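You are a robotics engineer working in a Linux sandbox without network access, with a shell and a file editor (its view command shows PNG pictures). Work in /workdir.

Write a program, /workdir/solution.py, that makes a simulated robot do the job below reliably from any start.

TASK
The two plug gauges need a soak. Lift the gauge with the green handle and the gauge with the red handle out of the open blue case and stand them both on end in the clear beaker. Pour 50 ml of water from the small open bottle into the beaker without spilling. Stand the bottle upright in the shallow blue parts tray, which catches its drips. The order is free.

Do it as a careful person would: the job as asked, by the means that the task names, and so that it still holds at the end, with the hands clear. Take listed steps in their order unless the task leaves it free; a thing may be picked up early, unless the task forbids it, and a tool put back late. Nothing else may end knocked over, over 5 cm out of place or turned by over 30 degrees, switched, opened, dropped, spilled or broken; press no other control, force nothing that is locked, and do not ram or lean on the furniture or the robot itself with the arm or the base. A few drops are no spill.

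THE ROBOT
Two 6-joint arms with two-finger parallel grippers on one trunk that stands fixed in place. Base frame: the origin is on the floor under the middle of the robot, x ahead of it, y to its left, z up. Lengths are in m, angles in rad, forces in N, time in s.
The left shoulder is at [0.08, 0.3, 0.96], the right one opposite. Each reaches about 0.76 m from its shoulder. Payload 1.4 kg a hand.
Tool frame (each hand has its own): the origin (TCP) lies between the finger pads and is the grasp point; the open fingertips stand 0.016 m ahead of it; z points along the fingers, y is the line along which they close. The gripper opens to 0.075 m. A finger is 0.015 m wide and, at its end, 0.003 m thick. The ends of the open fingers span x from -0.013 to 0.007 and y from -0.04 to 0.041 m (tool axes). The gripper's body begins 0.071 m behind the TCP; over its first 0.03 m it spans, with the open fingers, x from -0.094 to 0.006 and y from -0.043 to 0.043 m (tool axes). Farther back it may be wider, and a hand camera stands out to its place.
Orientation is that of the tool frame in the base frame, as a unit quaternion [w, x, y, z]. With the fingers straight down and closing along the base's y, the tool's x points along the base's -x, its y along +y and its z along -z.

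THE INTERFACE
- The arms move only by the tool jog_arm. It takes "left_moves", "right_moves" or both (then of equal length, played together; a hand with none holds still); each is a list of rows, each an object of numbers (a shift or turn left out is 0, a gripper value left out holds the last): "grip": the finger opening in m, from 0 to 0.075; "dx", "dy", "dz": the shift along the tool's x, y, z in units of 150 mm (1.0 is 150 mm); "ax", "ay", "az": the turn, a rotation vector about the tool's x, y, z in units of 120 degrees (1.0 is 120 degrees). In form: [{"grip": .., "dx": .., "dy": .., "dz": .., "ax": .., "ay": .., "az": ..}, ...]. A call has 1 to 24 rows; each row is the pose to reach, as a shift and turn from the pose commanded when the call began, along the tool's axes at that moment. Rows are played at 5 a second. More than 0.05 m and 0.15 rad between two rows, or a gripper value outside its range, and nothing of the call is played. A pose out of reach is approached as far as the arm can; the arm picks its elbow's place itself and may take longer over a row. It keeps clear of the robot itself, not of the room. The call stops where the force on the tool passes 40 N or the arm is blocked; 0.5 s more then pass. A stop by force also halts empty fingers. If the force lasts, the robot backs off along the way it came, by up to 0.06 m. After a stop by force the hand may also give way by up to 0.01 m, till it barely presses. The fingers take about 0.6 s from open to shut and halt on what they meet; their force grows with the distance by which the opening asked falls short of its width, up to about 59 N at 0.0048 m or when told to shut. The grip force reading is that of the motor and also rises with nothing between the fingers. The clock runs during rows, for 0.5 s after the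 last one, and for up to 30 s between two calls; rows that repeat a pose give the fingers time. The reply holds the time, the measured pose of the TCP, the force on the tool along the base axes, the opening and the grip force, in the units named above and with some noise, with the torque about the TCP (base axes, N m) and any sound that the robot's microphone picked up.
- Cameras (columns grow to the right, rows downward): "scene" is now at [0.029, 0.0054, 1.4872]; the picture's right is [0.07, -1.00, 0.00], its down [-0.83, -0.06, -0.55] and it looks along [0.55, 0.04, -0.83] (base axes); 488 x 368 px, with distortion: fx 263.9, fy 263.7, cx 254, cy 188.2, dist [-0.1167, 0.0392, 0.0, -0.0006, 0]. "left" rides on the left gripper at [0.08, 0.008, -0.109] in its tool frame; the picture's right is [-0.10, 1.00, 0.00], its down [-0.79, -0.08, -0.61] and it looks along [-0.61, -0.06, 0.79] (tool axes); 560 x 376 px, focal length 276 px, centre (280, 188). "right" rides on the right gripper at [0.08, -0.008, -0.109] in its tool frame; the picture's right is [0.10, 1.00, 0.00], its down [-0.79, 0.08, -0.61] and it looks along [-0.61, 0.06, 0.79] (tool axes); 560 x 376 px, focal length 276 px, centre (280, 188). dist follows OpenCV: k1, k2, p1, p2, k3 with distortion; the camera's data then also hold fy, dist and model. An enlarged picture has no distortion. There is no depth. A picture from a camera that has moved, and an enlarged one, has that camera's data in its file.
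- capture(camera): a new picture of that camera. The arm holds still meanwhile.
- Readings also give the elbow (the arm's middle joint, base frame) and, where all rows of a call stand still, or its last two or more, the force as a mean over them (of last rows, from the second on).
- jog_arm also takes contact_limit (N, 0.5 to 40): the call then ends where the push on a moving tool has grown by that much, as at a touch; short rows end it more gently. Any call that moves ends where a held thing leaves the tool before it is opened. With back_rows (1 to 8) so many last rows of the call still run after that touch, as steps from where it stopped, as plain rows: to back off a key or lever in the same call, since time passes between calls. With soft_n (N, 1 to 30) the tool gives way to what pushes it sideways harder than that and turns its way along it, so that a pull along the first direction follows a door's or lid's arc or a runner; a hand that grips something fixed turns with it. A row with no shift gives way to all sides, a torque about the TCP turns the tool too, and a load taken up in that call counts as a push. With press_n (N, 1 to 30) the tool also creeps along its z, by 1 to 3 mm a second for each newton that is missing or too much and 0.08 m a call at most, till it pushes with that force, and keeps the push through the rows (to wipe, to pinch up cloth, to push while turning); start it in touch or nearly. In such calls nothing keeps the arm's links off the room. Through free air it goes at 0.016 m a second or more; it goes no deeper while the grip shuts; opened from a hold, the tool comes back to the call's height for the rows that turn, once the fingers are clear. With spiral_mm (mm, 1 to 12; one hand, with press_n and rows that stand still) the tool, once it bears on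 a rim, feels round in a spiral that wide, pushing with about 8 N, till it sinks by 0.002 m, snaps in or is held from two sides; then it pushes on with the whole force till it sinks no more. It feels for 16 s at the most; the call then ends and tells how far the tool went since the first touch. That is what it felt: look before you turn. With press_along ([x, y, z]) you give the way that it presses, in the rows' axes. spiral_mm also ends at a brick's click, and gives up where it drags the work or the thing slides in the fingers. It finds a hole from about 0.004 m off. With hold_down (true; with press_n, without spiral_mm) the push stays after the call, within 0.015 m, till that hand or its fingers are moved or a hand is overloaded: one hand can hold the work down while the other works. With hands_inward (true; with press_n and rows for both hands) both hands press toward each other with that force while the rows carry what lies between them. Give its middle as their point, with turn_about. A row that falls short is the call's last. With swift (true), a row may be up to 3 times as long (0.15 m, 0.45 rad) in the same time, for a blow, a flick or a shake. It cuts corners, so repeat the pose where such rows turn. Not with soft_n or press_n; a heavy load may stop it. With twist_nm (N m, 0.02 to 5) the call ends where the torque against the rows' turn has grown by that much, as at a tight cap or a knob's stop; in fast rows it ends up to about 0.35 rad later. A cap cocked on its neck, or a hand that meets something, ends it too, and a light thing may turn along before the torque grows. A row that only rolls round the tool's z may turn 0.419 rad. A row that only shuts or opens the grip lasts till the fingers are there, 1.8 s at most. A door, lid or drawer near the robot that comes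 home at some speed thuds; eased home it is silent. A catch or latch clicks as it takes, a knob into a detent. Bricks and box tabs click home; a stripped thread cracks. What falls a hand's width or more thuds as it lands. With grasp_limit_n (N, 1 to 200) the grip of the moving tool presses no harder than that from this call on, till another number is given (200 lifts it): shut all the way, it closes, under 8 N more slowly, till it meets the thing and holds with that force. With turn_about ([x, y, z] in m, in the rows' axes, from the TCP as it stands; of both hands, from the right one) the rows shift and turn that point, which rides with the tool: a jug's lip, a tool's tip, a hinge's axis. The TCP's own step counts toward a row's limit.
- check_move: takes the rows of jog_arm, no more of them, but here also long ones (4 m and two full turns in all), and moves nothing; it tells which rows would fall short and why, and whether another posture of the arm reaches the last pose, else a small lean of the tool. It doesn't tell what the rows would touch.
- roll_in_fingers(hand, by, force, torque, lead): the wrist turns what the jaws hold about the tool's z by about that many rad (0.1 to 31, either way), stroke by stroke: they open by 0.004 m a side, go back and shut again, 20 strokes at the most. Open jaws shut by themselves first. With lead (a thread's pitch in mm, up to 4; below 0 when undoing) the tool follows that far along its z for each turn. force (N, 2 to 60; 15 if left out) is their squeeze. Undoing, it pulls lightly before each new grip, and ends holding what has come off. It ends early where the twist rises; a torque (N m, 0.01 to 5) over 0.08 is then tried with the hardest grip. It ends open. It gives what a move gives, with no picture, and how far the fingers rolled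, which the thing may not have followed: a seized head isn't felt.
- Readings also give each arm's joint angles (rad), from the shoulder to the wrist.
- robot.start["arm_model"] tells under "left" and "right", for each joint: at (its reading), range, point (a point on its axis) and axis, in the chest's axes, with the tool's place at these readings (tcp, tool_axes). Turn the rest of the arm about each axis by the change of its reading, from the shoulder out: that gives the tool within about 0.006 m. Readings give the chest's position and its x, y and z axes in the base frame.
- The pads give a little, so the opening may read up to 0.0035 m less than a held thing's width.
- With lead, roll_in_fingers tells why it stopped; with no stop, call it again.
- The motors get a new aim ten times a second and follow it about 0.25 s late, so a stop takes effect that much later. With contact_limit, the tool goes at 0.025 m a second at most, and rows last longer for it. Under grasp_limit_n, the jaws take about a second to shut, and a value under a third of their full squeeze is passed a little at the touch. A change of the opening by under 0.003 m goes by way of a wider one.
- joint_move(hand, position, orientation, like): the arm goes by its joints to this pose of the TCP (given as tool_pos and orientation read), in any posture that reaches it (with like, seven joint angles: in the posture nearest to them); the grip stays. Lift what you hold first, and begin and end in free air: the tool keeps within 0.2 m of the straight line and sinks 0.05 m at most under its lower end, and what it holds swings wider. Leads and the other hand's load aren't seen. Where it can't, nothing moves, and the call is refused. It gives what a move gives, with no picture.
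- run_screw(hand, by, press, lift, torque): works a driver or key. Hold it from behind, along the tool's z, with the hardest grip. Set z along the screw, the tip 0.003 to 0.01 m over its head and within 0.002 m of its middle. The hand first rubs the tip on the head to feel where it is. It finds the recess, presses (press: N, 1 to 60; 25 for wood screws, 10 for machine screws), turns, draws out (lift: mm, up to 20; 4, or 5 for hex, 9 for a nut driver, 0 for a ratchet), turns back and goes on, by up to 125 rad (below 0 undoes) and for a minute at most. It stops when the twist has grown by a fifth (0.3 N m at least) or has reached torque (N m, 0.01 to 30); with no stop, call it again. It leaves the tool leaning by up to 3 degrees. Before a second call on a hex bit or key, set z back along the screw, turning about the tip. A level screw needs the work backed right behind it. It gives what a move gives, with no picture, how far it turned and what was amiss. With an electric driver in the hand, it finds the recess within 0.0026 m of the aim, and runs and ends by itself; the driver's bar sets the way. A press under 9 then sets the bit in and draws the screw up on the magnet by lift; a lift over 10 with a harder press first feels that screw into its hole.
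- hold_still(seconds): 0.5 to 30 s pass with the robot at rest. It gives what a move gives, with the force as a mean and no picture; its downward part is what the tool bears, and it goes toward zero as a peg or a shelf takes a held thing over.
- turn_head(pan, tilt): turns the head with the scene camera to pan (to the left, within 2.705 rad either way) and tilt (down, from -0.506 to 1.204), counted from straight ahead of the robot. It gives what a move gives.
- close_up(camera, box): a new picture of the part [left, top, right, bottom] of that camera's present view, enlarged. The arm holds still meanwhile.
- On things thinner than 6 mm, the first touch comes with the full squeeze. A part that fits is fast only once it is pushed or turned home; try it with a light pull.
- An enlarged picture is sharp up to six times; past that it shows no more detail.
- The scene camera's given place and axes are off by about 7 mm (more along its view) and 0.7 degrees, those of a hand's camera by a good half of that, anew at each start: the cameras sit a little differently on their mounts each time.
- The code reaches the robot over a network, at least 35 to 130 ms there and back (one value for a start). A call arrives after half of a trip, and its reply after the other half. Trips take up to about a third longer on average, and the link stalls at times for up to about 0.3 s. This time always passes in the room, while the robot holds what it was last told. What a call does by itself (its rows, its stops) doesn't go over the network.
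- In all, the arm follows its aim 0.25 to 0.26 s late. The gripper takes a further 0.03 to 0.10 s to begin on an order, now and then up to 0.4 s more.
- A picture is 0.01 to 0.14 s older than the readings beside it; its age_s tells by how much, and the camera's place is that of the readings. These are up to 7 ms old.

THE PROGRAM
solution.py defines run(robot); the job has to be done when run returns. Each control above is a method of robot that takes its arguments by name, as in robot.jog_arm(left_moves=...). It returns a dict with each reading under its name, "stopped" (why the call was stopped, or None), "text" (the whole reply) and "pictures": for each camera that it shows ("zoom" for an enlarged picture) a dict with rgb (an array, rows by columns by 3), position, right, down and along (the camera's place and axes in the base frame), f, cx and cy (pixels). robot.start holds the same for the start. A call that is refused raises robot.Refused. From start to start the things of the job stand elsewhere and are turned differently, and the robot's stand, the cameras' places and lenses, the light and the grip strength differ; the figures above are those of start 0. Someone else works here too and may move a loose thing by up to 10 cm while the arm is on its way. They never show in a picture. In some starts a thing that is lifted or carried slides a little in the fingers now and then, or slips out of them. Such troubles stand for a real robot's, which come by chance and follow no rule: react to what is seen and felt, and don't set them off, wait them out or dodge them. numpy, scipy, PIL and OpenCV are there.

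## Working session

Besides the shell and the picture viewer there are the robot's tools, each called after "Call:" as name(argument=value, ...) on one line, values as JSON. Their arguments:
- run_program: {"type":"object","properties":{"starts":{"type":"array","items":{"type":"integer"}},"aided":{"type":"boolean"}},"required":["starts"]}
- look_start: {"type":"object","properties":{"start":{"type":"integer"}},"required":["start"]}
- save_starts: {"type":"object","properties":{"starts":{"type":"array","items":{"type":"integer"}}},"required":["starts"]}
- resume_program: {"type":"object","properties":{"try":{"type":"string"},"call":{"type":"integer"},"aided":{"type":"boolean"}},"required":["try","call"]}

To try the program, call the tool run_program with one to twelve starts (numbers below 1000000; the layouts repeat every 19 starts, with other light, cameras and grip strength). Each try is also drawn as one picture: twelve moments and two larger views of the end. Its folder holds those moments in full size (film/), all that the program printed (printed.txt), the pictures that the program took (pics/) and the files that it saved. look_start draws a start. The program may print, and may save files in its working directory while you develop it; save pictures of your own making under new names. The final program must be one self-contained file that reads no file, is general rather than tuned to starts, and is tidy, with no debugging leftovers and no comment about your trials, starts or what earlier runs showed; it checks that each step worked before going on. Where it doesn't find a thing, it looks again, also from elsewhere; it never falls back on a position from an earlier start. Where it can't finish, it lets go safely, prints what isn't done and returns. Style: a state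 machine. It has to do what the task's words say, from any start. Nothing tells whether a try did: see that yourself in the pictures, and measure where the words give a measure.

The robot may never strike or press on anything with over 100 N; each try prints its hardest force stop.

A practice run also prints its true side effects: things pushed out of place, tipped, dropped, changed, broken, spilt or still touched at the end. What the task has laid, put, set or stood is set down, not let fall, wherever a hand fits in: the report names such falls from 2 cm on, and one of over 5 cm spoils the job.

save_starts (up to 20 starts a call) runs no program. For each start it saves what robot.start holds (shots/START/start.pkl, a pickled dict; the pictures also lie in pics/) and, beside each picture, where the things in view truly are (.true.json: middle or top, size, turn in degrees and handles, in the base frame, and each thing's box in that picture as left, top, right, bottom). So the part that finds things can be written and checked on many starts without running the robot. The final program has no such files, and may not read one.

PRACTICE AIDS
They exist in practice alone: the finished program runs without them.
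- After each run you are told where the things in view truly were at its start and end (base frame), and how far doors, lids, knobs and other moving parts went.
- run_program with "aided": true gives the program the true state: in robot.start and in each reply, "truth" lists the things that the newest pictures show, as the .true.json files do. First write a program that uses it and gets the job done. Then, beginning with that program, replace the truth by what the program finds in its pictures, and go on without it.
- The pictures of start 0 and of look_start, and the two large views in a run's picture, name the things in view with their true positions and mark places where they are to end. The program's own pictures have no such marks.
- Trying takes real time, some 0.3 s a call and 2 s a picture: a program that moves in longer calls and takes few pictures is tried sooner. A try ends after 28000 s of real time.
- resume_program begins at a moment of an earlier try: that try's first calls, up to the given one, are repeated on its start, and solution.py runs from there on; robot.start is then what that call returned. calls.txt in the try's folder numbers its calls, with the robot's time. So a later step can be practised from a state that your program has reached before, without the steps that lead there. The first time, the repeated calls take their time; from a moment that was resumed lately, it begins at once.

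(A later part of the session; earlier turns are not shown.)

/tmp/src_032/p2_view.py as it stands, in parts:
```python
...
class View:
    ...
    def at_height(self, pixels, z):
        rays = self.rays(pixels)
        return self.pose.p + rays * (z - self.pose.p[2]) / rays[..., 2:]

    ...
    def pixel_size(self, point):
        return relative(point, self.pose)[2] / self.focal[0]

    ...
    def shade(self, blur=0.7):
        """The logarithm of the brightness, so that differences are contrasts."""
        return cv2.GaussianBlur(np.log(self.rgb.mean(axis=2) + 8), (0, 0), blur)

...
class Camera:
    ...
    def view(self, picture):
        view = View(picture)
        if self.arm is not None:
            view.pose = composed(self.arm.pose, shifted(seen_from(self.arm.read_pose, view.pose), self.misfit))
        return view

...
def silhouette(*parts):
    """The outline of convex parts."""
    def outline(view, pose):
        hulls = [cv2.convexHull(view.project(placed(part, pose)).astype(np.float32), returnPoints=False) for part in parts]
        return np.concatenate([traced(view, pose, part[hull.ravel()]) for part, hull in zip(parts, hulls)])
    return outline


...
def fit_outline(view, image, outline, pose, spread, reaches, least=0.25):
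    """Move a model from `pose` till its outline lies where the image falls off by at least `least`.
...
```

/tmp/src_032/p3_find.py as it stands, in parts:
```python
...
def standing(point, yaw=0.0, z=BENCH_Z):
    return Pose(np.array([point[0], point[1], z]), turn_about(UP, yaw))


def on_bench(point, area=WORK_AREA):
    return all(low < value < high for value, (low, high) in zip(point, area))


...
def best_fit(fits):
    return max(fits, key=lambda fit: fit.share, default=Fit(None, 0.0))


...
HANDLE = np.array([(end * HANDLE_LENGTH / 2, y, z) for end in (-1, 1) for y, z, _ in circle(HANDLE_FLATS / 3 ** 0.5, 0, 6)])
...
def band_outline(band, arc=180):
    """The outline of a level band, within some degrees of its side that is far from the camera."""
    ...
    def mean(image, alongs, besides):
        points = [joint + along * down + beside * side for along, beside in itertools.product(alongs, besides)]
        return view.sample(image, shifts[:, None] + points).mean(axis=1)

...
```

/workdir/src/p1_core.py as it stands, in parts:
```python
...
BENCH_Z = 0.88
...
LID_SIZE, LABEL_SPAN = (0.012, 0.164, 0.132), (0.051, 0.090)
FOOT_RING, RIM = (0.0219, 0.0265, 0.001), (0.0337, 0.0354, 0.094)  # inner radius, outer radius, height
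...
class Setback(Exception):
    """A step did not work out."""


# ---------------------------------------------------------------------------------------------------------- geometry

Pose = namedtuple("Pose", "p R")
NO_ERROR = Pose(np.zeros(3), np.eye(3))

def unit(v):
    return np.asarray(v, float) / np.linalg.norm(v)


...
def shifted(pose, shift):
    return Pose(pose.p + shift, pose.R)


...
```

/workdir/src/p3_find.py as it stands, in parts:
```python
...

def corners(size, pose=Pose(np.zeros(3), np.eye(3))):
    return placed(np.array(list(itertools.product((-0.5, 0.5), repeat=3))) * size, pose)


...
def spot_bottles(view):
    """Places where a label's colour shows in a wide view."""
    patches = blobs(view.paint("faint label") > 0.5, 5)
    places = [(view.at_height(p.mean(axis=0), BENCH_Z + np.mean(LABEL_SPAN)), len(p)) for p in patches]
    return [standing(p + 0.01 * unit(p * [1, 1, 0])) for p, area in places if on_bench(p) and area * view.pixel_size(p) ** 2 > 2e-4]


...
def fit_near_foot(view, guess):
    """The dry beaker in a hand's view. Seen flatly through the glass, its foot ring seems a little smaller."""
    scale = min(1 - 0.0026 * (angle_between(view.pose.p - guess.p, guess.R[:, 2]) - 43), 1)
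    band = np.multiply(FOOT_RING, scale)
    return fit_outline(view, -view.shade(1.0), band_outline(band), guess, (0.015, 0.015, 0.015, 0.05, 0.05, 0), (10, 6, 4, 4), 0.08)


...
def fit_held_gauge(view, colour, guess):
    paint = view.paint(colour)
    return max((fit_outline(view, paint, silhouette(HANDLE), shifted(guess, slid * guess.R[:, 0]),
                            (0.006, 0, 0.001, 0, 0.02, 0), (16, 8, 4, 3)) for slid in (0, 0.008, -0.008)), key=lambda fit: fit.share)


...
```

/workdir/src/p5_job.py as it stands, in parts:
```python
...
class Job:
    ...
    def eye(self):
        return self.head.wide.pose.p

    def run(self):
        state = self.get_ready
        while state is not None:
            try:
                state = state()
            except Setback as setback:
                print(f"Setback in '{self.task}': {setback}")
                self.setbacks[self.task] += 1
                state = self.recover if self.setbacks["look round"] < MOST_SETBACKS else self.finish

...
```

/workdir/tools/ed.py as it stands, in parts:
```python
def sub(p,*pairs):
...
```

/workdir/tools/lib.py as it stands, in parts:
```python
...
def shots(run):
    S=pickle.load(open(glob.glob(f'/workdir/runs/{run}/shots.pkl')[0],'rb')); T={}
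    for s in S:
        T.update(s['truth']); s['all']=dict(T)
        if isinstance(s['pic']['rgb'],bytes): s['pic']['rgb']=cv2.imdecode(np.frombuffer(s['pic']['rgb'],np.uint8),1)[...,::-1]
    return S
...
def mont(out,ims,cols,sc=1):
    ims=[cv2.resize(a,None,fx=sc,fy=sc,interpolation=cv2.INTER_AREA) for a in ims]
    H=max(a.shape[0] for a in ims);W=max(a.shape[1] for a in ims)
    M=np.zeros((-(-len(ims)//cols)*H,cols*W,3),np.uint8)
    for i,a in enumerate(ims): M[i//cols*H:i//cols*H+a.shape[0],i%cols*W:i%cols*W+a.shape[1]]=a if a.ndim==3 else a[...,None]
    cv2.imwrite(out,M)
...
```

```bash
cd /workdir && grep -h SETBACK runs/02[6-9]_start*/log.txt runs/032_start*/log.txt | cut -d' ' -f4- | cut -c1-90 | sort | uniq -c | sort -rn; grep -l "has been moved" runs/*/log.txt | tr '\n' ' '
cat > /tmp/e6.py <<'E'
exec(open('/workdir/tools/ed.py').read())
sub('p3_find',
('''    places = [(view.at_height(p.mean(axis=0), BENCH_Z + np.mean(LABEL_SPAN)), len(p)) for p in patches]
    return [standing(p + 0.01 * unit(p * [1, 1, 0])) for p, area in places if on_bench(p) and area * view.pixel_size(p) ** 2 > 2e-4]
''','''    places = [view.at_height(patch.mean(axis=0), BENCH_Z + np.mean(LABEL_SPAN)) for patch in patches]
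    return [standing(place + 0.01 * unit(place * [1, 1, 0])) for place, patch in zip(places, patches)
            if on_bench(place) and len(patch) * view.pixel_size(place) ** 2 > 2e-4]
'''),
('''    band = np.multiply(FOOT_RING, scale)
    return fit_outline(view, -view.shade(1.0), band_outline(band), guess, (0.015, 0.015, 0.015, 0.05, 0.05, 0), (10, 6, 4, 4), 0.08)
''','''    outline = band_outline(np.multiply(FOOT_RING, scale))
    return fit_outline(view, -view.shade(1.0), outline, guess, (0.015, 0.015, 0.015, 0.05, 0.05, 0), (10, 6, 4, 4), 0.08)
'''),
('''    return max((fit_outline(view, paint, silhouette(HANDLE), shifted(guess, slid * guess.R[:, 0]),
                            (0.006, 0, 0.001, 0, 0.02, 0), (16, 8, 4, 3)) for slid in (0, 0.008, -0.008)), key=lambda fit: fit.share)
''','''    return best_fit(fit_outline(view, paint, silhouette(HANDLE), shifted(guess, slid * guess.R[:, 0]),
                                (0.006, 0, 0.001, 0, 0.02, 0), (16, 8, 4, 3)) for slid in (0, 0.008, -0.008))
'''),
('def corners(size, pose=Pose(np.zeros(3), np.eye(3))):','def corners(size, pose=ORIGIN):'))
sub('p1_core',('NO_ERROR = Pose(np.zeros(3), np.eye(3))','ORIGIN = NO_ERROR = Pose(np.zeros(3), np.eye(3))'),
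('''    """A step did not work out."""
''','''    """A step did not work out."""


# A picture that makes no sense may also end a step with a numerical error.
MISHAPS = (Setback, ArithmeticError, LookupError, ValueError, cv2.error)
'''))
s=open('/workdir/src/p5_job.py').read(); print(s.count('except Setback as setback')); open('/workdir/src/p5_job.py','w').write(s.replace('except Setback as setback','except MISHAPS as setback'))
E
python /tmp/e6.py; tools/build.sh
```

```text
     26 the red gauge is not to be seen
     25 no free place to lay the gauge down
      8 the green gauge is not to be seen
      6 the gauge is not where it was
      4 the right arm stopped short: stopped in row 1 (right hand): the held thing left the tool; 
      4 the gauge is not where it should be
      2 the right arm stopped short: stopped in row 9 (right hand): the held thing left the tool; 
      2 the right arm stopped short: stopped in row 22 (right hand): the held thing left the tool;
      2 the right arm stopped short: stopped in row 2 (right hand): the held thing left the tool; 
      2 the right arm stopped short: stopped in row 14 (right hand): the held thing left the tool;
      2 the right arm stopped short: stopped in row 13 (right hand): the held thing left the tool;
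      2 the right arm stopped short: stopped in row 12 (right hand): the held thing left the tool;
      2 the right arm stopped short: stopped in row 11 (right hand): the held thing left the tool;
      2 the gauge slipped out of the fingers
      2 the gauge does not come to rest over its spot
      2 the fingers missed the gauge's handle
      2 the case has been moved
      2 the bottle slipped in the fingers
      1 the right arm stopped short: stopped in row 6 (right hand): the held thing left the tool; 
      1 the right arm stopped short: stopped in row 4 (right hand): the held thing left the tool; 
      1 the right arm stopped short: stopped in row 3 (right hand): the held thing left the tool; 
runs/011_start3/log.txt runs/012_start4/log.txt runs/022_start10/log.txt runs/028_start33/log.txt 2
2045 solution.py
```

```bash
cd /workdir && cat > /tmp/a12.py <<'E'
import glob,pickle,numpy as np,os
seen=set()
for f in sorted(glob.glob('/workdir/runs/0[23]*/shots.pkl')):
    run=f.split('/')[-2]
    try: S=pickle.load(open(f,'rb'))
    except Exception as e: continue
    seen.add(run.split('start')[1]); last={}
    for i,s in enumerate(S):
        for n,t in s['truth'].items():
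            if n in('sample beaker','blue parts tray','blue gauge case','water bottle cap') or n=='small water bottle' and s['hb'] is None and (i==0 or S[i-1]['hb'] is None):
                c=np.array(t['centre'])
                if n in last and np.linalg.norm(c-last[n][0])>.012 and not(n=='small water bottle' and i-last[n][1]>3): print(run,i,s['tag'],n,last[n][0],c)
                last[n]=(c,i)
print(len(seen))
E
python /tmp/a12.py | head -30
```

```text
028_start33 120 grip_gauge blue gauge case [ 0.474 -0.19   0.894] [ 0.487 -0.197  0.894]
030_start1 133 grip_gauge blue gauge case [ 0.523 -0.15   0.894] [ 0.541 -0.149  0.894]
47
```

Call:
run_program(starts=[99,100,101,102,103,104,105,106,107,108,109,111], aided=false)

```text
start 99: the program ran to its end; ended at 412 s after 328 calls; force stops 0; side effects: none; picture: runs/035_start99/film.png
truly, at the start (base frame, m): green plug gauge middle [0.591, -0.2, 0.89], turned 180.0 degrees; sample beaker middle [0.61, 0.029, 0.927], turned -43.0 degrees; red plug gauge middle [0.541, -0.2, 0.89], turned 180.0 degrees; small water bottle middle [0.615, 0.133, 0.95], turned -118.0 degrees; parts tray top [0.461, 0.14, 0.884], turned 84.0 degrees; blue parts tray middle [0.461, 0.14, 0.889], turned 84.0 degrees; gauge case catch middle [0.499, -0.178, 0.905], slid to 0.022 (shut 0.0, open 0.022); blue gauge case middle [0.569, -0.2, 0.894], turned -180.0 degrees; belt emergency stop middle [0.505, 0.54, 0.961], slid to 0.0 (shut 0.0, open 0.008); gauge case lid middle [0.656, -0.201, 0.971], turned to 105.0 degrees (shut 0.0, open 105.0); belt speed dial middle [0.595, 0.54, 0.946], turned to 0.0 degrees (shut -90.0, open 90.0); right lane switch middle [0.595, 0.635, 0.943], turned to 0.0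 degrees (shut -45.0, open 45.0)
truly, at the end (base frame, m): green plug gauge middle [0.615, 0.017, 0.924], turned 158.0 degrees; sample beaker middle [0.612, 0.024, 0.927], turned -39.0 degrees; red plug gauge middle [0.626, 0.032, 0.924], turned 87.0 degrees; small water bottle middle [0.469, 0.142, 0.954], turned -165.0 degrees; parts tray top [0.463, 0.139, 0.884], turned 84.0 degrees; belt emergency stop middle [0.505, 0.54, 0.961], slid to 0.0 (shut 0.0, open 0.008); water bottle cap middle [0.5, 0.4, 0.887], turned -180.0 degrees; belt speed dial middle [0.595, 0.54, 0.946], turned to 0.0 degrees (shut -90.0, open 90.0); right lane switch middle [0.595, 0.635, 0.943], turned to 0.0 degrees (shut -45.0, open 45.0); gauge case catch middle [0.5, -0.178, 0.905], slid to 0.022 (shut 0.0, open 0.022)
truly, parts that move: gauge case catch slides from 0 (shut) to 22 (open) mm: 22 at the start, 22 to 22 on the way, 22 at the end; belt emergency stop slides from 0 (shut) to 8 (open) mm: 0 at the start, 0 to 0 on the way, 0 at the end; gauge case lid turns from 0 (shut) to 105 (open) degrees: 105 at the start, 105 to 105 on the way, 105 at the end; belt speed dial turns from -90 (shut) to 90 (open) degrees: 0 at the start, 0 to 0 on the way, 0 at the end; right lane switch turns from -45 (shut) to 45 (open) degrees: 0 at the start, 0 to 0 on the way, 0 at the end; left lane switch turns from -45 (shut) to 45 (open) degrees: 0 at the start, 0 to 0 on the way, 0 at the end
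50 ml are in the beaker. The job is done.

start 100: the program ran to its end; ended at 428 s after 334 calls; force stops 0; side effects: none; picture: runs/035_start100/film.png
truly, at the start (base frame, m): green plug gauge middle [0.541, -0.1, 0.89], turned 180.0 degrees; sample beaker middle [0.44, 0.096, 0.927], turned 95.0 degrees; red plug gauge middle [0.491, -0.1, 0.89], turned 180.0 degrees; small water bottle middle [0.547, 0.407, 0.95], turned 143.0 degrees; parts tray top [0.42, 0.238, 0.884], turned 0.0 degrees; blue parts tray middle [0.42, 0.238, 0.889], turned 0.0 degrees; water bottle cap middle [0.45, 0.5, 0.887], turned -180.0 degrees; gauge case catch middle [0.449, -0.078, 0.905], slid to 0.022 (shut 0.0, open 0.022); blue gauge case middle [0.519, -0.1, 0.894], turned -180.0 degrees; gauge case lid middle [0.606, -0.101, 0.971], turned to 105.0 degrees (shut 0.0, open 105.0); belt speed dial middle [0.545, 0.64, 0.946], turned to 0.0 degrees (shut -90.0, open 90.0)
truly, at the end (base frame, m): green plug gauge middle [0.452, 0.104, 0.924], turned 129.0 degrees; sample beaker middle [0.44, 0.096, 0.927], turned 95.0 degrees; small water bottle middle [0.423, 0.242, 0.954], turned 73.0 degrees; parts tray top [0.42, 0.238, 0.884], turned 0.0 degrees; water bottle cap middle [0.45, 0.5, 0.887], turned -180.0 degrees; belt emergency stop middle [0.455, 0.64, 0.961], slid to 0.0 (shut 0.0, open 0.008); blue parts tray middle [0.42, 0.238, 0.889], turned 0.0 degrees; belt speed dial middle [0.545, 0.64, 0.946], turned to 0.0 degrees (shut -90.0, open 90.0); right lane switch middle [0.545, 0.735, 0.943], turned to 0.0 degrees (shut -45.0, open 45.0)
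truly, parts that move: gauge case catch slides from 0 (shut) to 22 (open) mm: 22 at the start, 22 to 22 on the way, 22 at the end; gauge case lid turns from 0 (shut) to 105 (open) degrees: 105 at the start, 104.9 to 105 on the way, 105 at the end; belt speed dial turns from -90 (shut) to 90 (open) degrees: 0 at the start, 0 to 0 on the way, 0 at the end; right lane switch turns from -45 (shut) to 45 (open) degrees: 0 at the start, 0 to 0 on the way, 0 at the end; belt emergency stop slides from 0 (shut) to 8 (open) mm: 0 at the start, 0 to 0 on the way, 0 at the end
51 ml are in the beaker. The job is done.

start 101: the program ran to its end; ended at 456 s after 344 calls; force stops 0; side effects: none; picture: runs/035_start101/film.png
truly, at the start (base frame, m): green plug gauge middle [0.541, -0.15, 0.89], turned 180.0 degrees; sample beaker middle [0.464, -0.003, 0.927], turned 51.0 degrees; red plug gauge middle [0.491, -0.15, 0.89], turned 180.0 degrees; small water bottle middle [0.566, 0.224, 0.95], turned -175.0 degrees; parts tray top [0.423, 0.177, 0.884], turned 171.0 degrees; blue parts tray middle [0.423, 0.177, 0.889], turned 171.0 degrees; water bottle cap middle [0.45, 0.45, 0.887], turned -180.0 degrees; gauge case catch middle [0.449, -0.128, 0.905], slid to 0.022 (shut 0.0, open 0.022); blue gauge case middle [0.519, -0.15, 0.894], turned -180.0 degrees; gauge case lid middle [0.606, -0.151, 0.971], turned to 105.0 degrees (shut 0.0, open 105.0); belt speed dial middle [0.545, 0.59, 0.946], turned to 0.0 degrees (shut -90.0, open 90.0)
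truly, at the end (base frame, m): green plug gauge middle [0.464, -0.009, 0.924], turned 99.0 degrees; sample beaker middle [0.464, -0.003, 0.927], turned 51.0 degrees; red plug gauge middle [0.468, 0.012, 0.924], turned 126.0 degrees; small water bottle middle [0.424, 0.184, 0.954], turned 144.0 degrees; parts tray top [0.423, 0.177, 0.884], turned 171.0 degrees; belt emergency stop middle [0.455, 0.59, 0.961], slid to 0.0 (shut 0.0, open 0.008); water bottle cap middle [0.45, 0.45, 0.887], turned -180.0 degrees; belt speed dial middle [0.545, 0.59, 0.946], turned to 0.0 degrees (shut -90.0, open 90.0); right lane switch middle [0.545, 0.685, 0.943], turned to 0.0 degrees (shut -45.0, open 45.0); blue parts tray middle [0.423, 0.177, 0.889], turned 171.0 degrees
truly, parts that move: gauge case catch slides from 0 (shut) to 22 (open) mm: 22 at the start, 22 to 22 on the way, 22 at the end; gauge case lid turns from 0 (shut) to 105 (open) degrees: 105 at the start, 105 to 105 on the way, 105 at the end; belt speed dial turns from -90 (shut) to 90 (open) degrees: 0 at the start, 0 to 0 on the way, 0 at the end; belt emergency stop slides from 0 (shut) to 8 (open) mm: 0 at the start, 0 to 0 on the way, 0 at the end; right lane switch turns from -45 (shut) to 45 (open) degrees: 0 at the start, 0 to 0 on the way, 0 at the end; left lane switch turns from -45 (shut) to 45 (open) degrees: 0 at the start, 0 to 0 on the way, 0 at the end
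50 ml are in the beaker. The job is done.

start 102: the program ran to its end; ended at 456 s after 340 calls; force stops 0; side effects: none; picture: runs/035_start102/film.png
truly, at the start (base frame, m): green plug gauge middle [0.541, -0.15, 0.89], turned 180.0 degrees; sample beaker middle [0.514, 0.028, 0.927], turned -173.0 degrees; red plug gauge middle [0.491, -0.15, 0.89], turned 180.0 degrees; small water bottle middle [0.608, 0.267, 0.95], turned -166.0 degrees; parts tray top [0.435, 0.218, 0.884], turned 84.0 degrees; blue parts tray middle [0.435, 0.218, 0.889], turned 84.0 degrees; water bottle cap middle [0.45, 0.45, 0.887], turned -180.0 degrees; gauge case catch middle [0.449, -0.128, 0.905], slid to 0.022 (shut 0.0, open 0.022); blue gauge case middle [0.519, -0.15, 0.894], turned -180.0 degrees; gauge case lid middle [0.606, -0.151, 0.971], turned to 105.0 degrees (shut 0.0, open 105.0); belt speed dial middle [0.545, 0.59, 0.946], turned to 0.0 degrees (shut -90.0, open 90.0)
truly, at the end (base frame, m): green plug gauge middle [0.511, 0.028, 0.917], turned 102.0 degrees; sample beaker middle [0.514, 0.028, 0.927], turned -172.0 degrees; red plug gauge middle [0.513, 0.047, 0.924], turned 134.0 degrees; small water bottle middle [0.442, 0.218, 0.954], turned 161.0 degrees; parts tray top [0.438, 0.216, 0.884], turned 84.0 degrees; belt emergency stop middle [0.455, 0.59, 0.961], slid to 0.0 (shut 0.0, open 0.008); water bottle cap middle [0.45, 0.45, 0.887], turned -180.0 degrees; belt speed dial middle [0.545, 0.59, 0.946], turned to 0.0 degrees (shut -90.0, open 90.0); blue parts tray middle [0.438, 0.216, 0.889], turned 84.0 degrees; right lane switch middle [0.545, 0.685, 0.943], turned to 0.0 degrees (shut -45.0, open 45.0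); gauge case catch middle [0.449, -0.128, 0.905], slid to 0.022 (shut 0.0, open 0.022)
truly, parts that move: gauge case catch slides from 0 (shut) to 22 (open) mm: 22 at the start, 22 to 22 on the way, 22 at the end; gauge case lid turns from 0 (shut) to 105 (open) degrees: 105 at the start, 104.9 to 105 on the way, 104.9 at the end; belt speed dial turns from -90 (shut) to 90 (open) degrees: 0 at the start, 0 to 0 on the way, 0 at the end; right lane switch turns from -45 (shut) to 45 (open) degrees: 0 at the start, 0 to 0 on the way, 0 at the end; belt emergency stop slides from 0 (shut) to 8 (open) mm: 0 at the start, 0 to 0 on the way, 0 at the end; left lane switch turns from -45 (shut) to 45 (open) degrees: 0 at the start, 0 to 0 on the way, 0 at the end
48 ml are in the beaker. The job is done.

start 103: the program ran to its end; ended at 593 s after 458 calls; force stops 0; side effects: none; picture: runs/035_start103/film.png
truly, at the start (base frame, m): green plug gauge middle [0.541, -0.1, 0.89], turned 180.0 degrees; sample beaker middle [0.43, 0.063, 0.927], turned 146.0 degrees; red plug gauge middle [0.491, -0.1, 0.89], turned 180.0 degrees; small water bottle middle [0.537, 0.193, 0.95], turned 160.0 degrees; parts tray top [0.43, 0.24, 0.884], turned -90.0 degrees; blue parts tray middle [0.43, 0.24, 0.889], turned -90.0 degrees; water bottle cap middle [0.45, 0.5, 0.887], turned -180.0 degrees; gauge case catch middle [0.449, -0.078, 0.905], slid to 0.022 (shut 0.0, open 0.022); blue gauge case middle [0.519, -0.1, 0.894], turned -180.0 degrees; gauge case lid middle [0.606, -0.101, 0.971], turned to 105.0 degrees (shut 0.0, open 105.0); belt speed dial middle [0.545, 0.64, 0.946], turned to 0.0 degrees (shut -90.0, open 90.0)
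truly, at the end (base frame, m): green plug gauge middle [0.424, 0.056, 0.924], turned 121.0 degrees; sample beaker middle [0.43, 0.063, 0.927], turned 146.0 degrees; red plug gauge middle [0.434, 0.075, 0.924], turned 151.0 degrees; small water bottle middle [0.431, 0.225, 0.954], turned 108.0 degrees; parts tray top [0.435, 0.238, 0.884], turned -90.0 degrees; water bottle cap middle [0.45, 0.5, 0.887], turned -180.0 degrees; belt emergency stop middle [0.455, 0.64, 0.961], slid to 0.0 (shut 0.0, open 0.008); blue parts tray middle [0.435, 0.238, 0.889], turned -90.0 degrees; belt speed dial middle [0.545, 0.64, 0.946], turned to 0.0 degrees (shut -90.0, open 90.0); right lane switch middle [0.545, 0.735, 0.943], turned to 0.0 degrees (shut -45.0, open 45.0)
truly, parts that move: gauge case catch slides from 0 (shut) to 22 (open) mm: 22 at the start, 22 to 22 on the way, 22 at the end; gauge case lid turns from 0 (shut) to 105 (open) degrees: 105 at the start, 105 to 105 on the way, 105 at the end; belt speed dial turns from -90 (shut) to 90 (open) degrees: 0 at the start, 0 to 0 on the way, 0 at the end; right lane switch turns from -45 (shut) to 45 (open) degrees: 0 at the start, 0 to 0 on the way, 0 at the end; belt emergency stop slides from 0 (shut) to 8 (open) mm: 0 at the start, 0 to 0 on the way, 0 at the end
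Setback in 'stand the red gauge': the gauge slipped out of the fingers
Setback in 'look round': the right arm stopped short: stopped in row 1 (right hand): the held thing left the tool; the commanded pose is now the measured one
Setback in 'stand the red gauge': the fingers missed the gauge's handle
Setback in 'stand the red gauge': the right arm stopped short: stopped in row 12 (right hand): the held thing left the tool; the commanded pose is now the measured one
50 ml are in the beaker. The job is done.

start 104: the program ran to its end; ended at 477 s after 364 calls; force stops 0; side effects: none; picture: runs/035_start104/film.png
truly, at the start (base frame, m): green plug gauge middle [0.491, -0.1, 0.89], turned 180.0 degrees; sample beaker middle [0.414, 0.074, 0.927], turned 8.0 degrees; red plug gauge middle [0.441, -0.1, 0.89], turned 180.0 degrees; small water bottle middle [0.438, 0.376, 0.95], turned 61.0 degrees; parts tray top [0.393, 0.206, 0.884], turned -180.0 degrees; blue parts tray middle [0.393, 0.206, 0.889], turned -180.0 degrees; water bottle cap middle [0.4, 0.5, 0.887], turned -180.0 degrees; gauge case catch middle [0.399, -0.078, 0.905], slid to 0.022 (shut 0.0, open 0.022)
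truly, at the end (base frame, m): green plug gauge middle [0.413, 0.07, 0.924], turned 112.0 degrees; sample beaker middle [0.414, 0.074, 0.927], turned 8.0 degrees; red plug gauge middle [0.423, 0.088, 0.924], turned 126.0 degrees; small water bottle middle [0.394, 0.194, 0.954], turned -16.0 degrees; parts tray top [0.393, 0.206, 0.884], turned -180.0 degrees; water bottle cap middle [0.4, 0.5, 0.887], turned -180.0 degrees; belt emergency stop middle [0.405, 0.64, 0.961], slid to 0.0 (shut 0.0, open 0.008); belt speed dial middle [0.495, 0.64, 0.946], turned to 0.0 degrees (shut -90.0, open 90.0); blue parts tray middle [0.393, 0.206, 0.889], turned -180.0 degrees; right lane switch middle [0.495, 0.735, 0.943], turned to 0.0 degrees (shut -45.0, open 45.0)
truly, parts that move: gauge case catch slides from 0 (shut) to 22 (open) mm: 22 at the start, 22 to 22 on the way, 22 at the end; gauge case lid turns from 0 (shut) to 105 (open) degrees: 105 at the start, 104.9 to 105 on the way, 104.9 at the end; belt emergency stop slides from 0 (shut) to 8 (open) mm: 0 at the start, 0 to 0 on the way, 0 at the end; belt speed dial turns from -90 (shut) to 90 (open) degrees: 0 at the start, 0 to 0 on the way, 0 at the end; right lane switch turns from -45 (shut) to 45 (open) degrees: 0 at the start, 0 to 0 on the way, 0 at the end
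Setback in 'stand the red gauge': the gauge is not where it was
52 ml are in the beaker. The job is done.

start 105: the program ran to its end; ended at 434 s after 353 calls; force stops 0; side effects: none; picture: runs/035_start105/film.png
truly, at the start (base frame, m): green plug gauge middle [0.591, -0.1, 0.89], turned 180.0 degrees; sample beaker middle [0.574, 0.095, 0.927], turned -62.0 degrees; red plug gauge middle [0.541, -0.1, 0.89], turned 180.0 degrees; small water bottle middle [0.575, 0.377, 0.95], turned 160.0 degrees; parts tray top [0.465, 0.241, 0.884], turned 176.0 degrees; blue parts tray middle [0.465, 0.241, 0.889], turned 176.0 degrees; water bottle cap middle [0.5, 0.5, 0.887], turned -180.0 degrees; gauge case catch middle [0.499, -0.078, 0.905], slid to 0.022 (shut 0.0, open 0.022); blue gauge case middle [0.569, -0.1, 0.894], turned -180.0 degrees; belt emergency stop middle [0.505, 0.64, 0.961], slid to 0.0 (shut 0.0, open 0.008); gauge case lid middle [0.656, -0.101, 0.971], turned to 105.0 degrees (shut 0.0, open 105.0); belt speed dial middle [0.595, 0.64, 0.946], turned to 0.0 degrees (shut -90.0, open 90.0)
truly, at the end (base frame, m): green plug gauge middle [0.567, 0.084, 0.924], turned -138.0 degrees; sample beaker middle [0.574, 0.095, 0.927], turned -62.0 degrees; red plug gauge middle [0.579, 0.102, 0.924], turned 54.0 degrees; small water bottle middle [0.471, 0.224, 0.954], turned 92.0 degrees; parts tray top [0.467, 0.24, 0.884], turned 176.0 degrees; water bottle cap middle [0.5, 0.5, 0.887], turned -180.0 degrees; belt emergency stop middle [0.505, 0.64, 0.961], slid to 0.0 (shut 0.0, open 0.008); blue parts tray middle [0.467, 0.24, 0.889], turned 176.0 degrees; belt speed dial middle [0.595, 0.64, 0.946],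 turned to 0.0 degrees (shut -90.0, open 90.0)
truly, parts that move: gauge case catch slides from 0 (shut) to 22 (open) mm: 22 at the start, 22 to 22 on the way, 22 at the end; belt emergency stop slides from 0 (shut) to 8 (open) mm: 0 at the start, 0 to 0 on the way, 0 at the end; gauge case lid turns from 0 (shut) to 105 (open) degrees: 105 at the start, 105 to 105 on the way, 105 at the end; belt speed dial turns from -90 (shut) to 90 (open) degrees: 0 at the start, 0 to 0 on the way, 0 at the end; right lane switch turns from -45 (shut) to 45 (open) degrees: 0 at the start, 0 to 0 on the way, 0 at the end
48 ml are in the beaker. The job is done.

start 106: the program ran to its end; ended at 543 s after 392 calls; force stops 0; side effects: none; picture: runs/035_start106/film.png
truly, at the start (base frame, m): green plug gauge middle [0.541, -0.15, 0.89], turned 180.0 degrees; sample beaker middle [0.531, -0.01, 0.927], turned -76.0 degrees; red plug gauge middle [0.491, -0.15, 0.89], turned 180.0 degrees; small water bottle middle [0.599, 0.299, 0.95], turned -119.0 degrees; parts tray top [0.428, 0.204, 0.884], turned -114.0 degrees; blue parts tray middle [0.428, 0.204, 0.889], turned -114.0 degrees; water bottle cap middle [0.45, 0.45, 0.887], turned -180.0 degrees; gauge case catch middle [0.449, -0.128, 0.905], slid to 0.022 (shut 0.0, open 0.022); blue gauge case middle [0.519, -0.15, 0.894], turned -180.0 degrees; belt emergency stop middle [0.455, 0.59, 0.961], slid to 0.0 (shut 0.0, open 0.008); gauge case lid middle [0.606, -0.151, 0.971], turned to 105.0 degrees (shut 0.0, open 105.0); belt speed dial middle [0.545, 0.59, 0.946], turned to 0.0 degrees (shut -90.0, open 90.0)
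truly, at the end (base frame, m): green plug gauge middle [0.542, -0.016, 0.923], turned 96.0 degrees; sample beaker middle [0.531, -0.01, 0.927], turned -76.0 degrees; red plug gauge middle [0.537, 0.002, 0.924], turned 129.0 degrees; small water bottle middle [0.431, 0.219, 0.954], turned -169.0 degrees; parts tray top [0.431, 0.201, 0.884], turned -114.0 degrees; belt emergency stop middle [0.455, 0.59, 0.961], slid to 0.0 (shut 0.0, open 0.008); water bottle cap middle [0.45, 0.45, 0.887], turned -180.0 degrees; belt speed dial middle [0.545, 0.59, 0.946], turned to 0.0 degrees (shut -90.0, open 90.0); blue parts tray middle [0.431, 0.201, 0.889], turned -114.0 degrees; right lane switch middle [0.545, 0.685, 0.943], turned to 0.0 degrees (shut -45.0, open 45.0); gauge case catch middle [0.447, -0.127, 0.905], slid to 0.022 (shut 0.0, open 0.022)
truly, parts that move: gauge case catch slides from 0 (shut) to 22 (open) mm: 22 at the start, 22 to 22 on the way, 22 at the end; belt emergency stop slides from 0 (shut) to 8 (open) mm: 0 at the start, 0 to 0 on the way, 0 at the end; gauge case lid turns from 0 (shut) to 105 (open) degrees: 105 at the start, 105 to 105 on the way, 105 at the end; belt speed dial turns from -90 (shut) to 90 (open) degrees: 0 at the start, 0 to 0 on the way, 0 at the end; right lane switch turns from -45 (shut) to 45 (open) degrees: 0 at the start, 0 to 0 on the way, 0 at the end; left lane switch turns from -45 (shut) to 45 (open) degrees: 0 at the start, 0 to 0 on the way, 0 at the end
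Setback in 'stand the green gauge': the right arm stopped short: stopped in row 10 (right hand): the held thing left the tool; the commanded pose is now the measured one
Setback in 'stand the green gauge': the gauge slipped out of the fingers
Setback in 'look round': the right arm stopped short: stopped in row 1 (right hand): the held thing left the tool; the commanded pose is now the measured one
50 ml are in the beaker. The job is done.

start 107: the program ran to its end; ended at 488 s after 375 calls; force stops 0; side effects: none; picture: runs/035_start107/film.png
truly, at the start (base frame, m): green plug gauge middle [0.541, -0.15, 0.89], turned 180.0 degrees; sample beaker middle [0.475, 0.012, 0.927], turned 147.0 degrees; red plug gauge middle [0.491, -0.15, 0.89], turned 180.0 degrees; small water bottle middle [0.56, 0.301, 0.95], turned 90.0 degrees; parts tray top [0.439, 0.235, 0.884], turned -78.0 degrees; blue parts tray middle [0.439, 0.235, 0.889], turned -78.0 degrees; water bottle cap middle [0.45, 0.45, 0.887], turned -180.0 degrees; gauge case catch middle [0.449, -0.128, 0.905], slid to 0.022 (shut 0.0, open 0.022); blue gauge case middle [0.519, -0.15, 0.894], turned -180.0 degrees; gauge case lid middle [0.606, -0.151, 0.971], turned to 105.0 degrees (shut 0.0, open 105.0); belt speed dial middle [0.545, 0.59, 0.946], turned to 0.0 degrees (shut -90.0, open 90.0)
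truly, at the end (base frame, m): green plug gauge middle [0.485, 0.026, 0.924], turned -55.0 degrees; sample beaker middle [0.476, 0.012, 0.927], turned 147.0 degrees; red plug gauge middle [0.472, 0.013, 0.917], turned 146.0 degrees; small water bottle middle [0.445, 0.241, 0.954], turned 60.0 degrees; parts tray top [0.439, 0.235, 0.884], turned -78.0 degrees; belt emergency stop middle [0.455, 0.59, 0.961], slid to 0.0 (shut 0.0, open 0.008); water bottle cap middle [0.45, 0.45, 0.887], turned -180.0 degrees; blue parts tray middle [0.439, 0.235, 0.889], turned -78.0 degrees; belt speed dial middle [0.545, 0.59, 0.946], turned to 0.0 degrees (shut -90.0, open 90.0); right lane switch middle [0.545, 0.685, 0.943], turned to 0.0 degrees (shut -45.0, open 45.0)
truly, parts that move: gauge case catch slides from 0 (shut) to 22 (open) mm: 22 at the start, 22 to 22 on the way, 22 at the end; gauge case lid turns from 0 (shut) to 105 (open) degrees: 105 at the start, 105 to 105 on the way, 105 at the end; belt speed dial turns from -90 (shut) to 90 (open) degrees: 0 at the start, 0 to 0 on the way, 0 at the end; belt emergency stop slides from 0 (shut) to 8 (open) mm: 0 at the start, 0 to 0 on the way, 0 at the end; right lane switch turns from -45 (shut) to 45 (open) degrees: 0 at the start, 0 to 0 on the way, 0 at the end; left lane switch turns from -45 (shut) to 45 (open) degrees: 0 at the start, 0 to 0 on the way, 0 at the end
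Setback in 'stand the green gauge': the right arm stopped short: stopped in row 22 (right hand): the held thing left the tool; the commanded pose is now the measured one
50 ml are in the beaker. The job is done.

start 108: the program ran to its end; ended at 496 s after 383 calls; force stops 0; side effects: none; picture: runs/035_start108/film.png
truly, at the start (base frame, m): green plug gauge middle [0.541, -0.1, 0.89], turned 180.0 degrees; sample beaker middle [0.601, 0.108, 0.927], turned -99.0 degrees; red plug gauge middle [0.491, -0.1, 0.89], turned 180.0 degrees; small water bottle middle [0.605, 0.271, 0.95], turned -53.0 degrees; parts tray top [0.458, 0.126, 0.884], turned -163.0 degrees; blue parts tray middle [0.458, 0.126, 0.889], turned -163.0 degrees; water bottle cap middle [0.45, 0.5, 0.887], turned -180.0 degrees; gauge case catch middle [0.449, -0.078, 0.905], slid to 0.022 (shut 0.0, open 0.022); blue gauge case middle [0.519, -0.1, 0.894], turned -180.0 degrees; gauge case lid middle [0.606, -0.101, 0.971], turned to 105.0 degrees (shut 0.0, open 105.0); belt emergency stop middle [0.455, 0.64, 0.961], slid to 0.0 (shut 0.0, open 0.008); belt speed dial middle [0.545, 0.64, 0.946], turned to 0.0 degrees (shut -90.0, open 90.0)
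truly, at the end (base frame, m): green plug gauge middle [0.595, 0.102, 0.924], turned 96.0 degrees; sample beaker middle [0.598, 0.11, 0.927], turned -103.0 degrees; red plug gauge middle [0.608, 0.117, 0.924], turned 107.0 degrees; small water bottle middle [0.467, 0.137, 0.954], turned -113.0 degrees; parts tray top [0.46, 0.125, 0.884], turned -163.0 degrees; water bottle cap middle [0.45, 0.5, 0.887], turned -180.0 degrees; belt emergency stop middle [0.455, 0.64, 0.961], slid to 0.0 (shut 0.0, open 0.008); belt speed dial middle [0.545, 0.64, 0.946], turned to 0.0 degrees (shut -90.0, open 90.0); right lane switch middle [0.545, 0.735, 0.943], turned to 0.0 degrees (shut -45.0, open 45.0)
truly, parts that move: gauge case catch slides from 0 (shut) to 22 (open) mm: 22 at the start, 22 to 22 on the way, 22 at the end; gauge case lid turns from 0 (shut) to 105 (open) degrees: 105 at the start, 105 to 105 on the way, 105 at the end; belt emergency stop slides from 0 (shut) to 8 (open) mm: 0 at the start, 0 to 0 on the way, 0 at the end; belt speed dial turns from -90 (shut) to 90 (open) degrees: 0 at the start, 0 to 0 on the way, 0 at the end; right lane switch turns from -45 (shut) to 45 (open) degrees: 0 at the start, 0 to 0 on the way, 0 at the end
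Setback in 'stand the green gauge': a pose is out of the right arm's reach
49 ml are in the beaker. The job is done.

start 109: the program ran to its end; ended at 496 s after 412 calls; force stops 0; side effects: none; picture: runs/035_start109/film.png
truly, at the start (base frame, m): green plug gauge middle [0.491, -0.2, 0.89], turned 180.0 degrees; sample beaker middle [0.515, 0.001, 0.927], turned 42.0 degrees; red plug gauge middle [0.441, -0.2, 0.89], turned 180.0 degrees; small water bottle middle [0.488, 0.279, 0.95], turned -155.0 degrees; parts tray top [0.373, 0.2, 0.884], turned -91.0 degrees; blue parts tray middle [0.373, 0.2, 0.889], turned -91.0 degrees; water bottle cap middle [0.4, 0.4, 0.887], turned -180.0 degrees; belt emergency stop middle [0.405, 0.54, 0.961], slid to 0.0 (shut 0.0, open 0.008); belt speed dial middle [0.495, 0.54, 0.946], turned to 0.0 degrees (shut -90.0, open 90.0); gauge case catch middle [0.399, -0.178, 0.905], slid to 0.022 (shut 0.0, open 0.022); blue gauge case middle [0.469, -0.2, 0.894], turned -180.0 degrees; gauge case lid middle [0.556, -0.201, 0.971], turned to 105.0 degrees (shut 0.0, open 105.0)
truly, at the end (base frame, m): green plug gauge middle [0.507, 0.001, 0.924], turned 113.0 degrees; sample beaker middle [0.515, 0.001, 0.927], turned 42.0 degrees; red plug gauge middle [0.527, 0.011, 0.924], turned 100.0 degrees; small water bottle middle [0.383, 0.209, 0.954], turned -177.0 degrees; parts tray top [0.374, 0.2, 0.884], turned -91.0 degrees; belt emergency stop middle [0.405, 0.54, 0.961], slid to 0.0 (shut 0.0, open 0.008); water bottle cap middle [0.4, 0.4, 0.887], turned -180.0 degrees; belt speed dial middle [0.495, 0.54, 0.946], turned to 0.0 degrees (shut -90.0, open 90.0); right lane switch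 middle [0.495, 0.635, 0.943], turned to 0.0 degrees (shut -45.0, open 45.0); blue parts tray middle [0.374, 0.2, 0.889], turned -91.0 degrees; gauge case catch middle [0.405, -0.178, 0.905], slid to 0.022 (shut 0.0, open 0.022); left lane switch middle [0.495, 0.715, 0.943], turned to 0.0 degrees (shut -45.0, open 45.0); blue gauge case middle [0.475, -0.2, 0.894], turned 180.0 degrees
truly, parts that move: belt emergency stop slides from 0 (shut) to 8 (open) mm: 0 at the start, 0 to 0 on the way, 0 at the end; belt speed dial turns from -90 (shut) to 90 (open) degrees: 0 at the start, 0 to 0 on the way, 0 at the end; gauge case catch slides from 0 (shut) to 22 (open) mm: 22 at the start, 22 to 22 on the way, 22 at the end; gauge case lid turns from 0 (shut) to 105 (open) degrees: 105 at the start, 105 to 105 on the way, 105 at the end; right lane switch turns from -45 (shut) to 45 (open) degrees: 0 at the start, 0 to 0 on the way, 0 at the end; left lane switch turns from -45 (shut) to 45 (open) degrees: 0 at the start, 0 to 0 on the way, 0 at the end
Setback in 'stand the red gauge': the gauge does not come to rest over its spot
51 ml are in the beaker. The job is done.

start 111: the program ran to its end; ended at 475 s after 376 calls; force stops 0; side effects: none; picture: runs/035_start111/film.png
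truly, at the start (base frame, m): green plug gauge middle [0.541, -0.2, 0.89], turned 180.0 degrees; sample beaker middle [0.554, -0.009, 0.927], turned -134.0 degrees; red plug gauge middle [0.491, -0.2, 0.89], turned 180.0 degrees; small water bottle middle [0.569, 0.278, 0.95], turned -98.0 degrees; parts tray top [0.529, 0.147, 0.884], turned -11.0 degrees; gauge case catch middle [0.449, -0.178, 0.905], slid to 0.022 (shut 0.0, open 0.022); blue gauge case middle [0.519, -0.2, 0.894], turned -180.0 degrees; blue parts tray middle [0.529, 0.147, 0.889], turned -11.0 degrees; gauge case lid middle [0.606, -0.201, 0.971], turned to 105.0 degrees (shut 0.0, open 105.0); belt speed dial middle [0.545, 0.54, 0.946], turned to 0.0 degrees (shut -90.0, open 90.0); right lane switch middle [0.545, 0.635, 0.943], turned to 0.0 degrees (shut -45.0, open 45.0)
truly, at the end (base frame, m): green plug gauge middle [0.55, -0.019, 0.924], turned -177.0 degrees; sample beaker middle [0.554, -0.009, 0.927], turned -134.0 degrees; red plug gauge middle [0.564, -0.002, 0.924], turned 95.0 degrees; small water bottle middle [0.533, 0.147, 0.954], turned -135.0 degrees; parts tray top [0.53, 0.147, 0.884], turned -11.0 degrees; belt emergency stop middle [0.455, 0.54, 0.961], slid to 0.0 (shut 0.0, open 0.008); water bottle cap middle [0.45, 0.4, 0.887], turned -180.0 degrees; belt speed dial middle [0.545, 0.54, 0.946], turned to 0.0 degrees (shut -90.0, open 90.0); right lane switch middle [0.545, 0.635, 0.943], turned to 0.0 degrees (shut -45.0, open 45.0); gauge case catch middle [0.452, -0.178, 0.905], slid to 0.022 (shut 0.0, open 0.022); left lane switch middle [0.545, 0.715, 0.943], turned to 0.0 degrees (shut -45.0, open 45.0)
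truly, parts that move: gauge case catch slides from 0 (shut) to 22 (open) mm: 22 at the start, 22 to 22 on the way, 22 at the end; gauge case lid turns from 0 (shut) to 105 (open) degrees: 105 at the start, 105 to 105 on the way, 105 at the end; belt speed dial turns from -90 (shut) to 90 (open) degrees: 0 at the start, 0 to 0 on the way, 0 at the end; right lane switch turns from -45 (shut) to 45 (open) degrees: 0 at the start, 0 to 0 on the way, 0 at the end; belt emergency stop slides from 0 (shut) to 8 (open) mm: 0 at the start, 0 to 0 on the way, 0 at the end; left lane switch turns from -45 (shut) to 45 (open) degrees: 0 at the start, 0 to 0 on the way, 0 at the end
Setback in 'stand the red gauge': the gauge is not where it should be
48 ml are in the beaker. The job is done.
```

```bash
cd /workdir && cp solution.py /tmp/solution_035.py && rm -rf /tmp/src_035 && cp -r src /tmp/src_035 && ls runs/035_start102 && ls runs/035_start102/pics | tail -8 && cat > /tmp/b1.py <<'E'
exec(open('/workdir/tools/lib.py').read())
ims=[]
for run in sys.argv[1:]:
    f=sorted(glob.glob(f'/workdir/runs/{run}/pics/*.png'))[-1]
    a=cv2.imread(f); cv2.putText(a,run+' '+os.path.basename(f),(4,14),0,.5,(0,255,255),1); ims.append(a)
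mont('/workdir/view/a.png',ims,4,1)
E
python /tmp/b1.py $(cd runs; ls -d 035_start* | sort -t t -k3 -n)
```

```text
calls.txt
film
film.png
pics
printed.txt
solution.py
372_scene.json
372_scene.png
373_zoom.json
373_zoom.png
374_zoom.json
374_zoom.png
375_zoom.json
375_zoom.png
```

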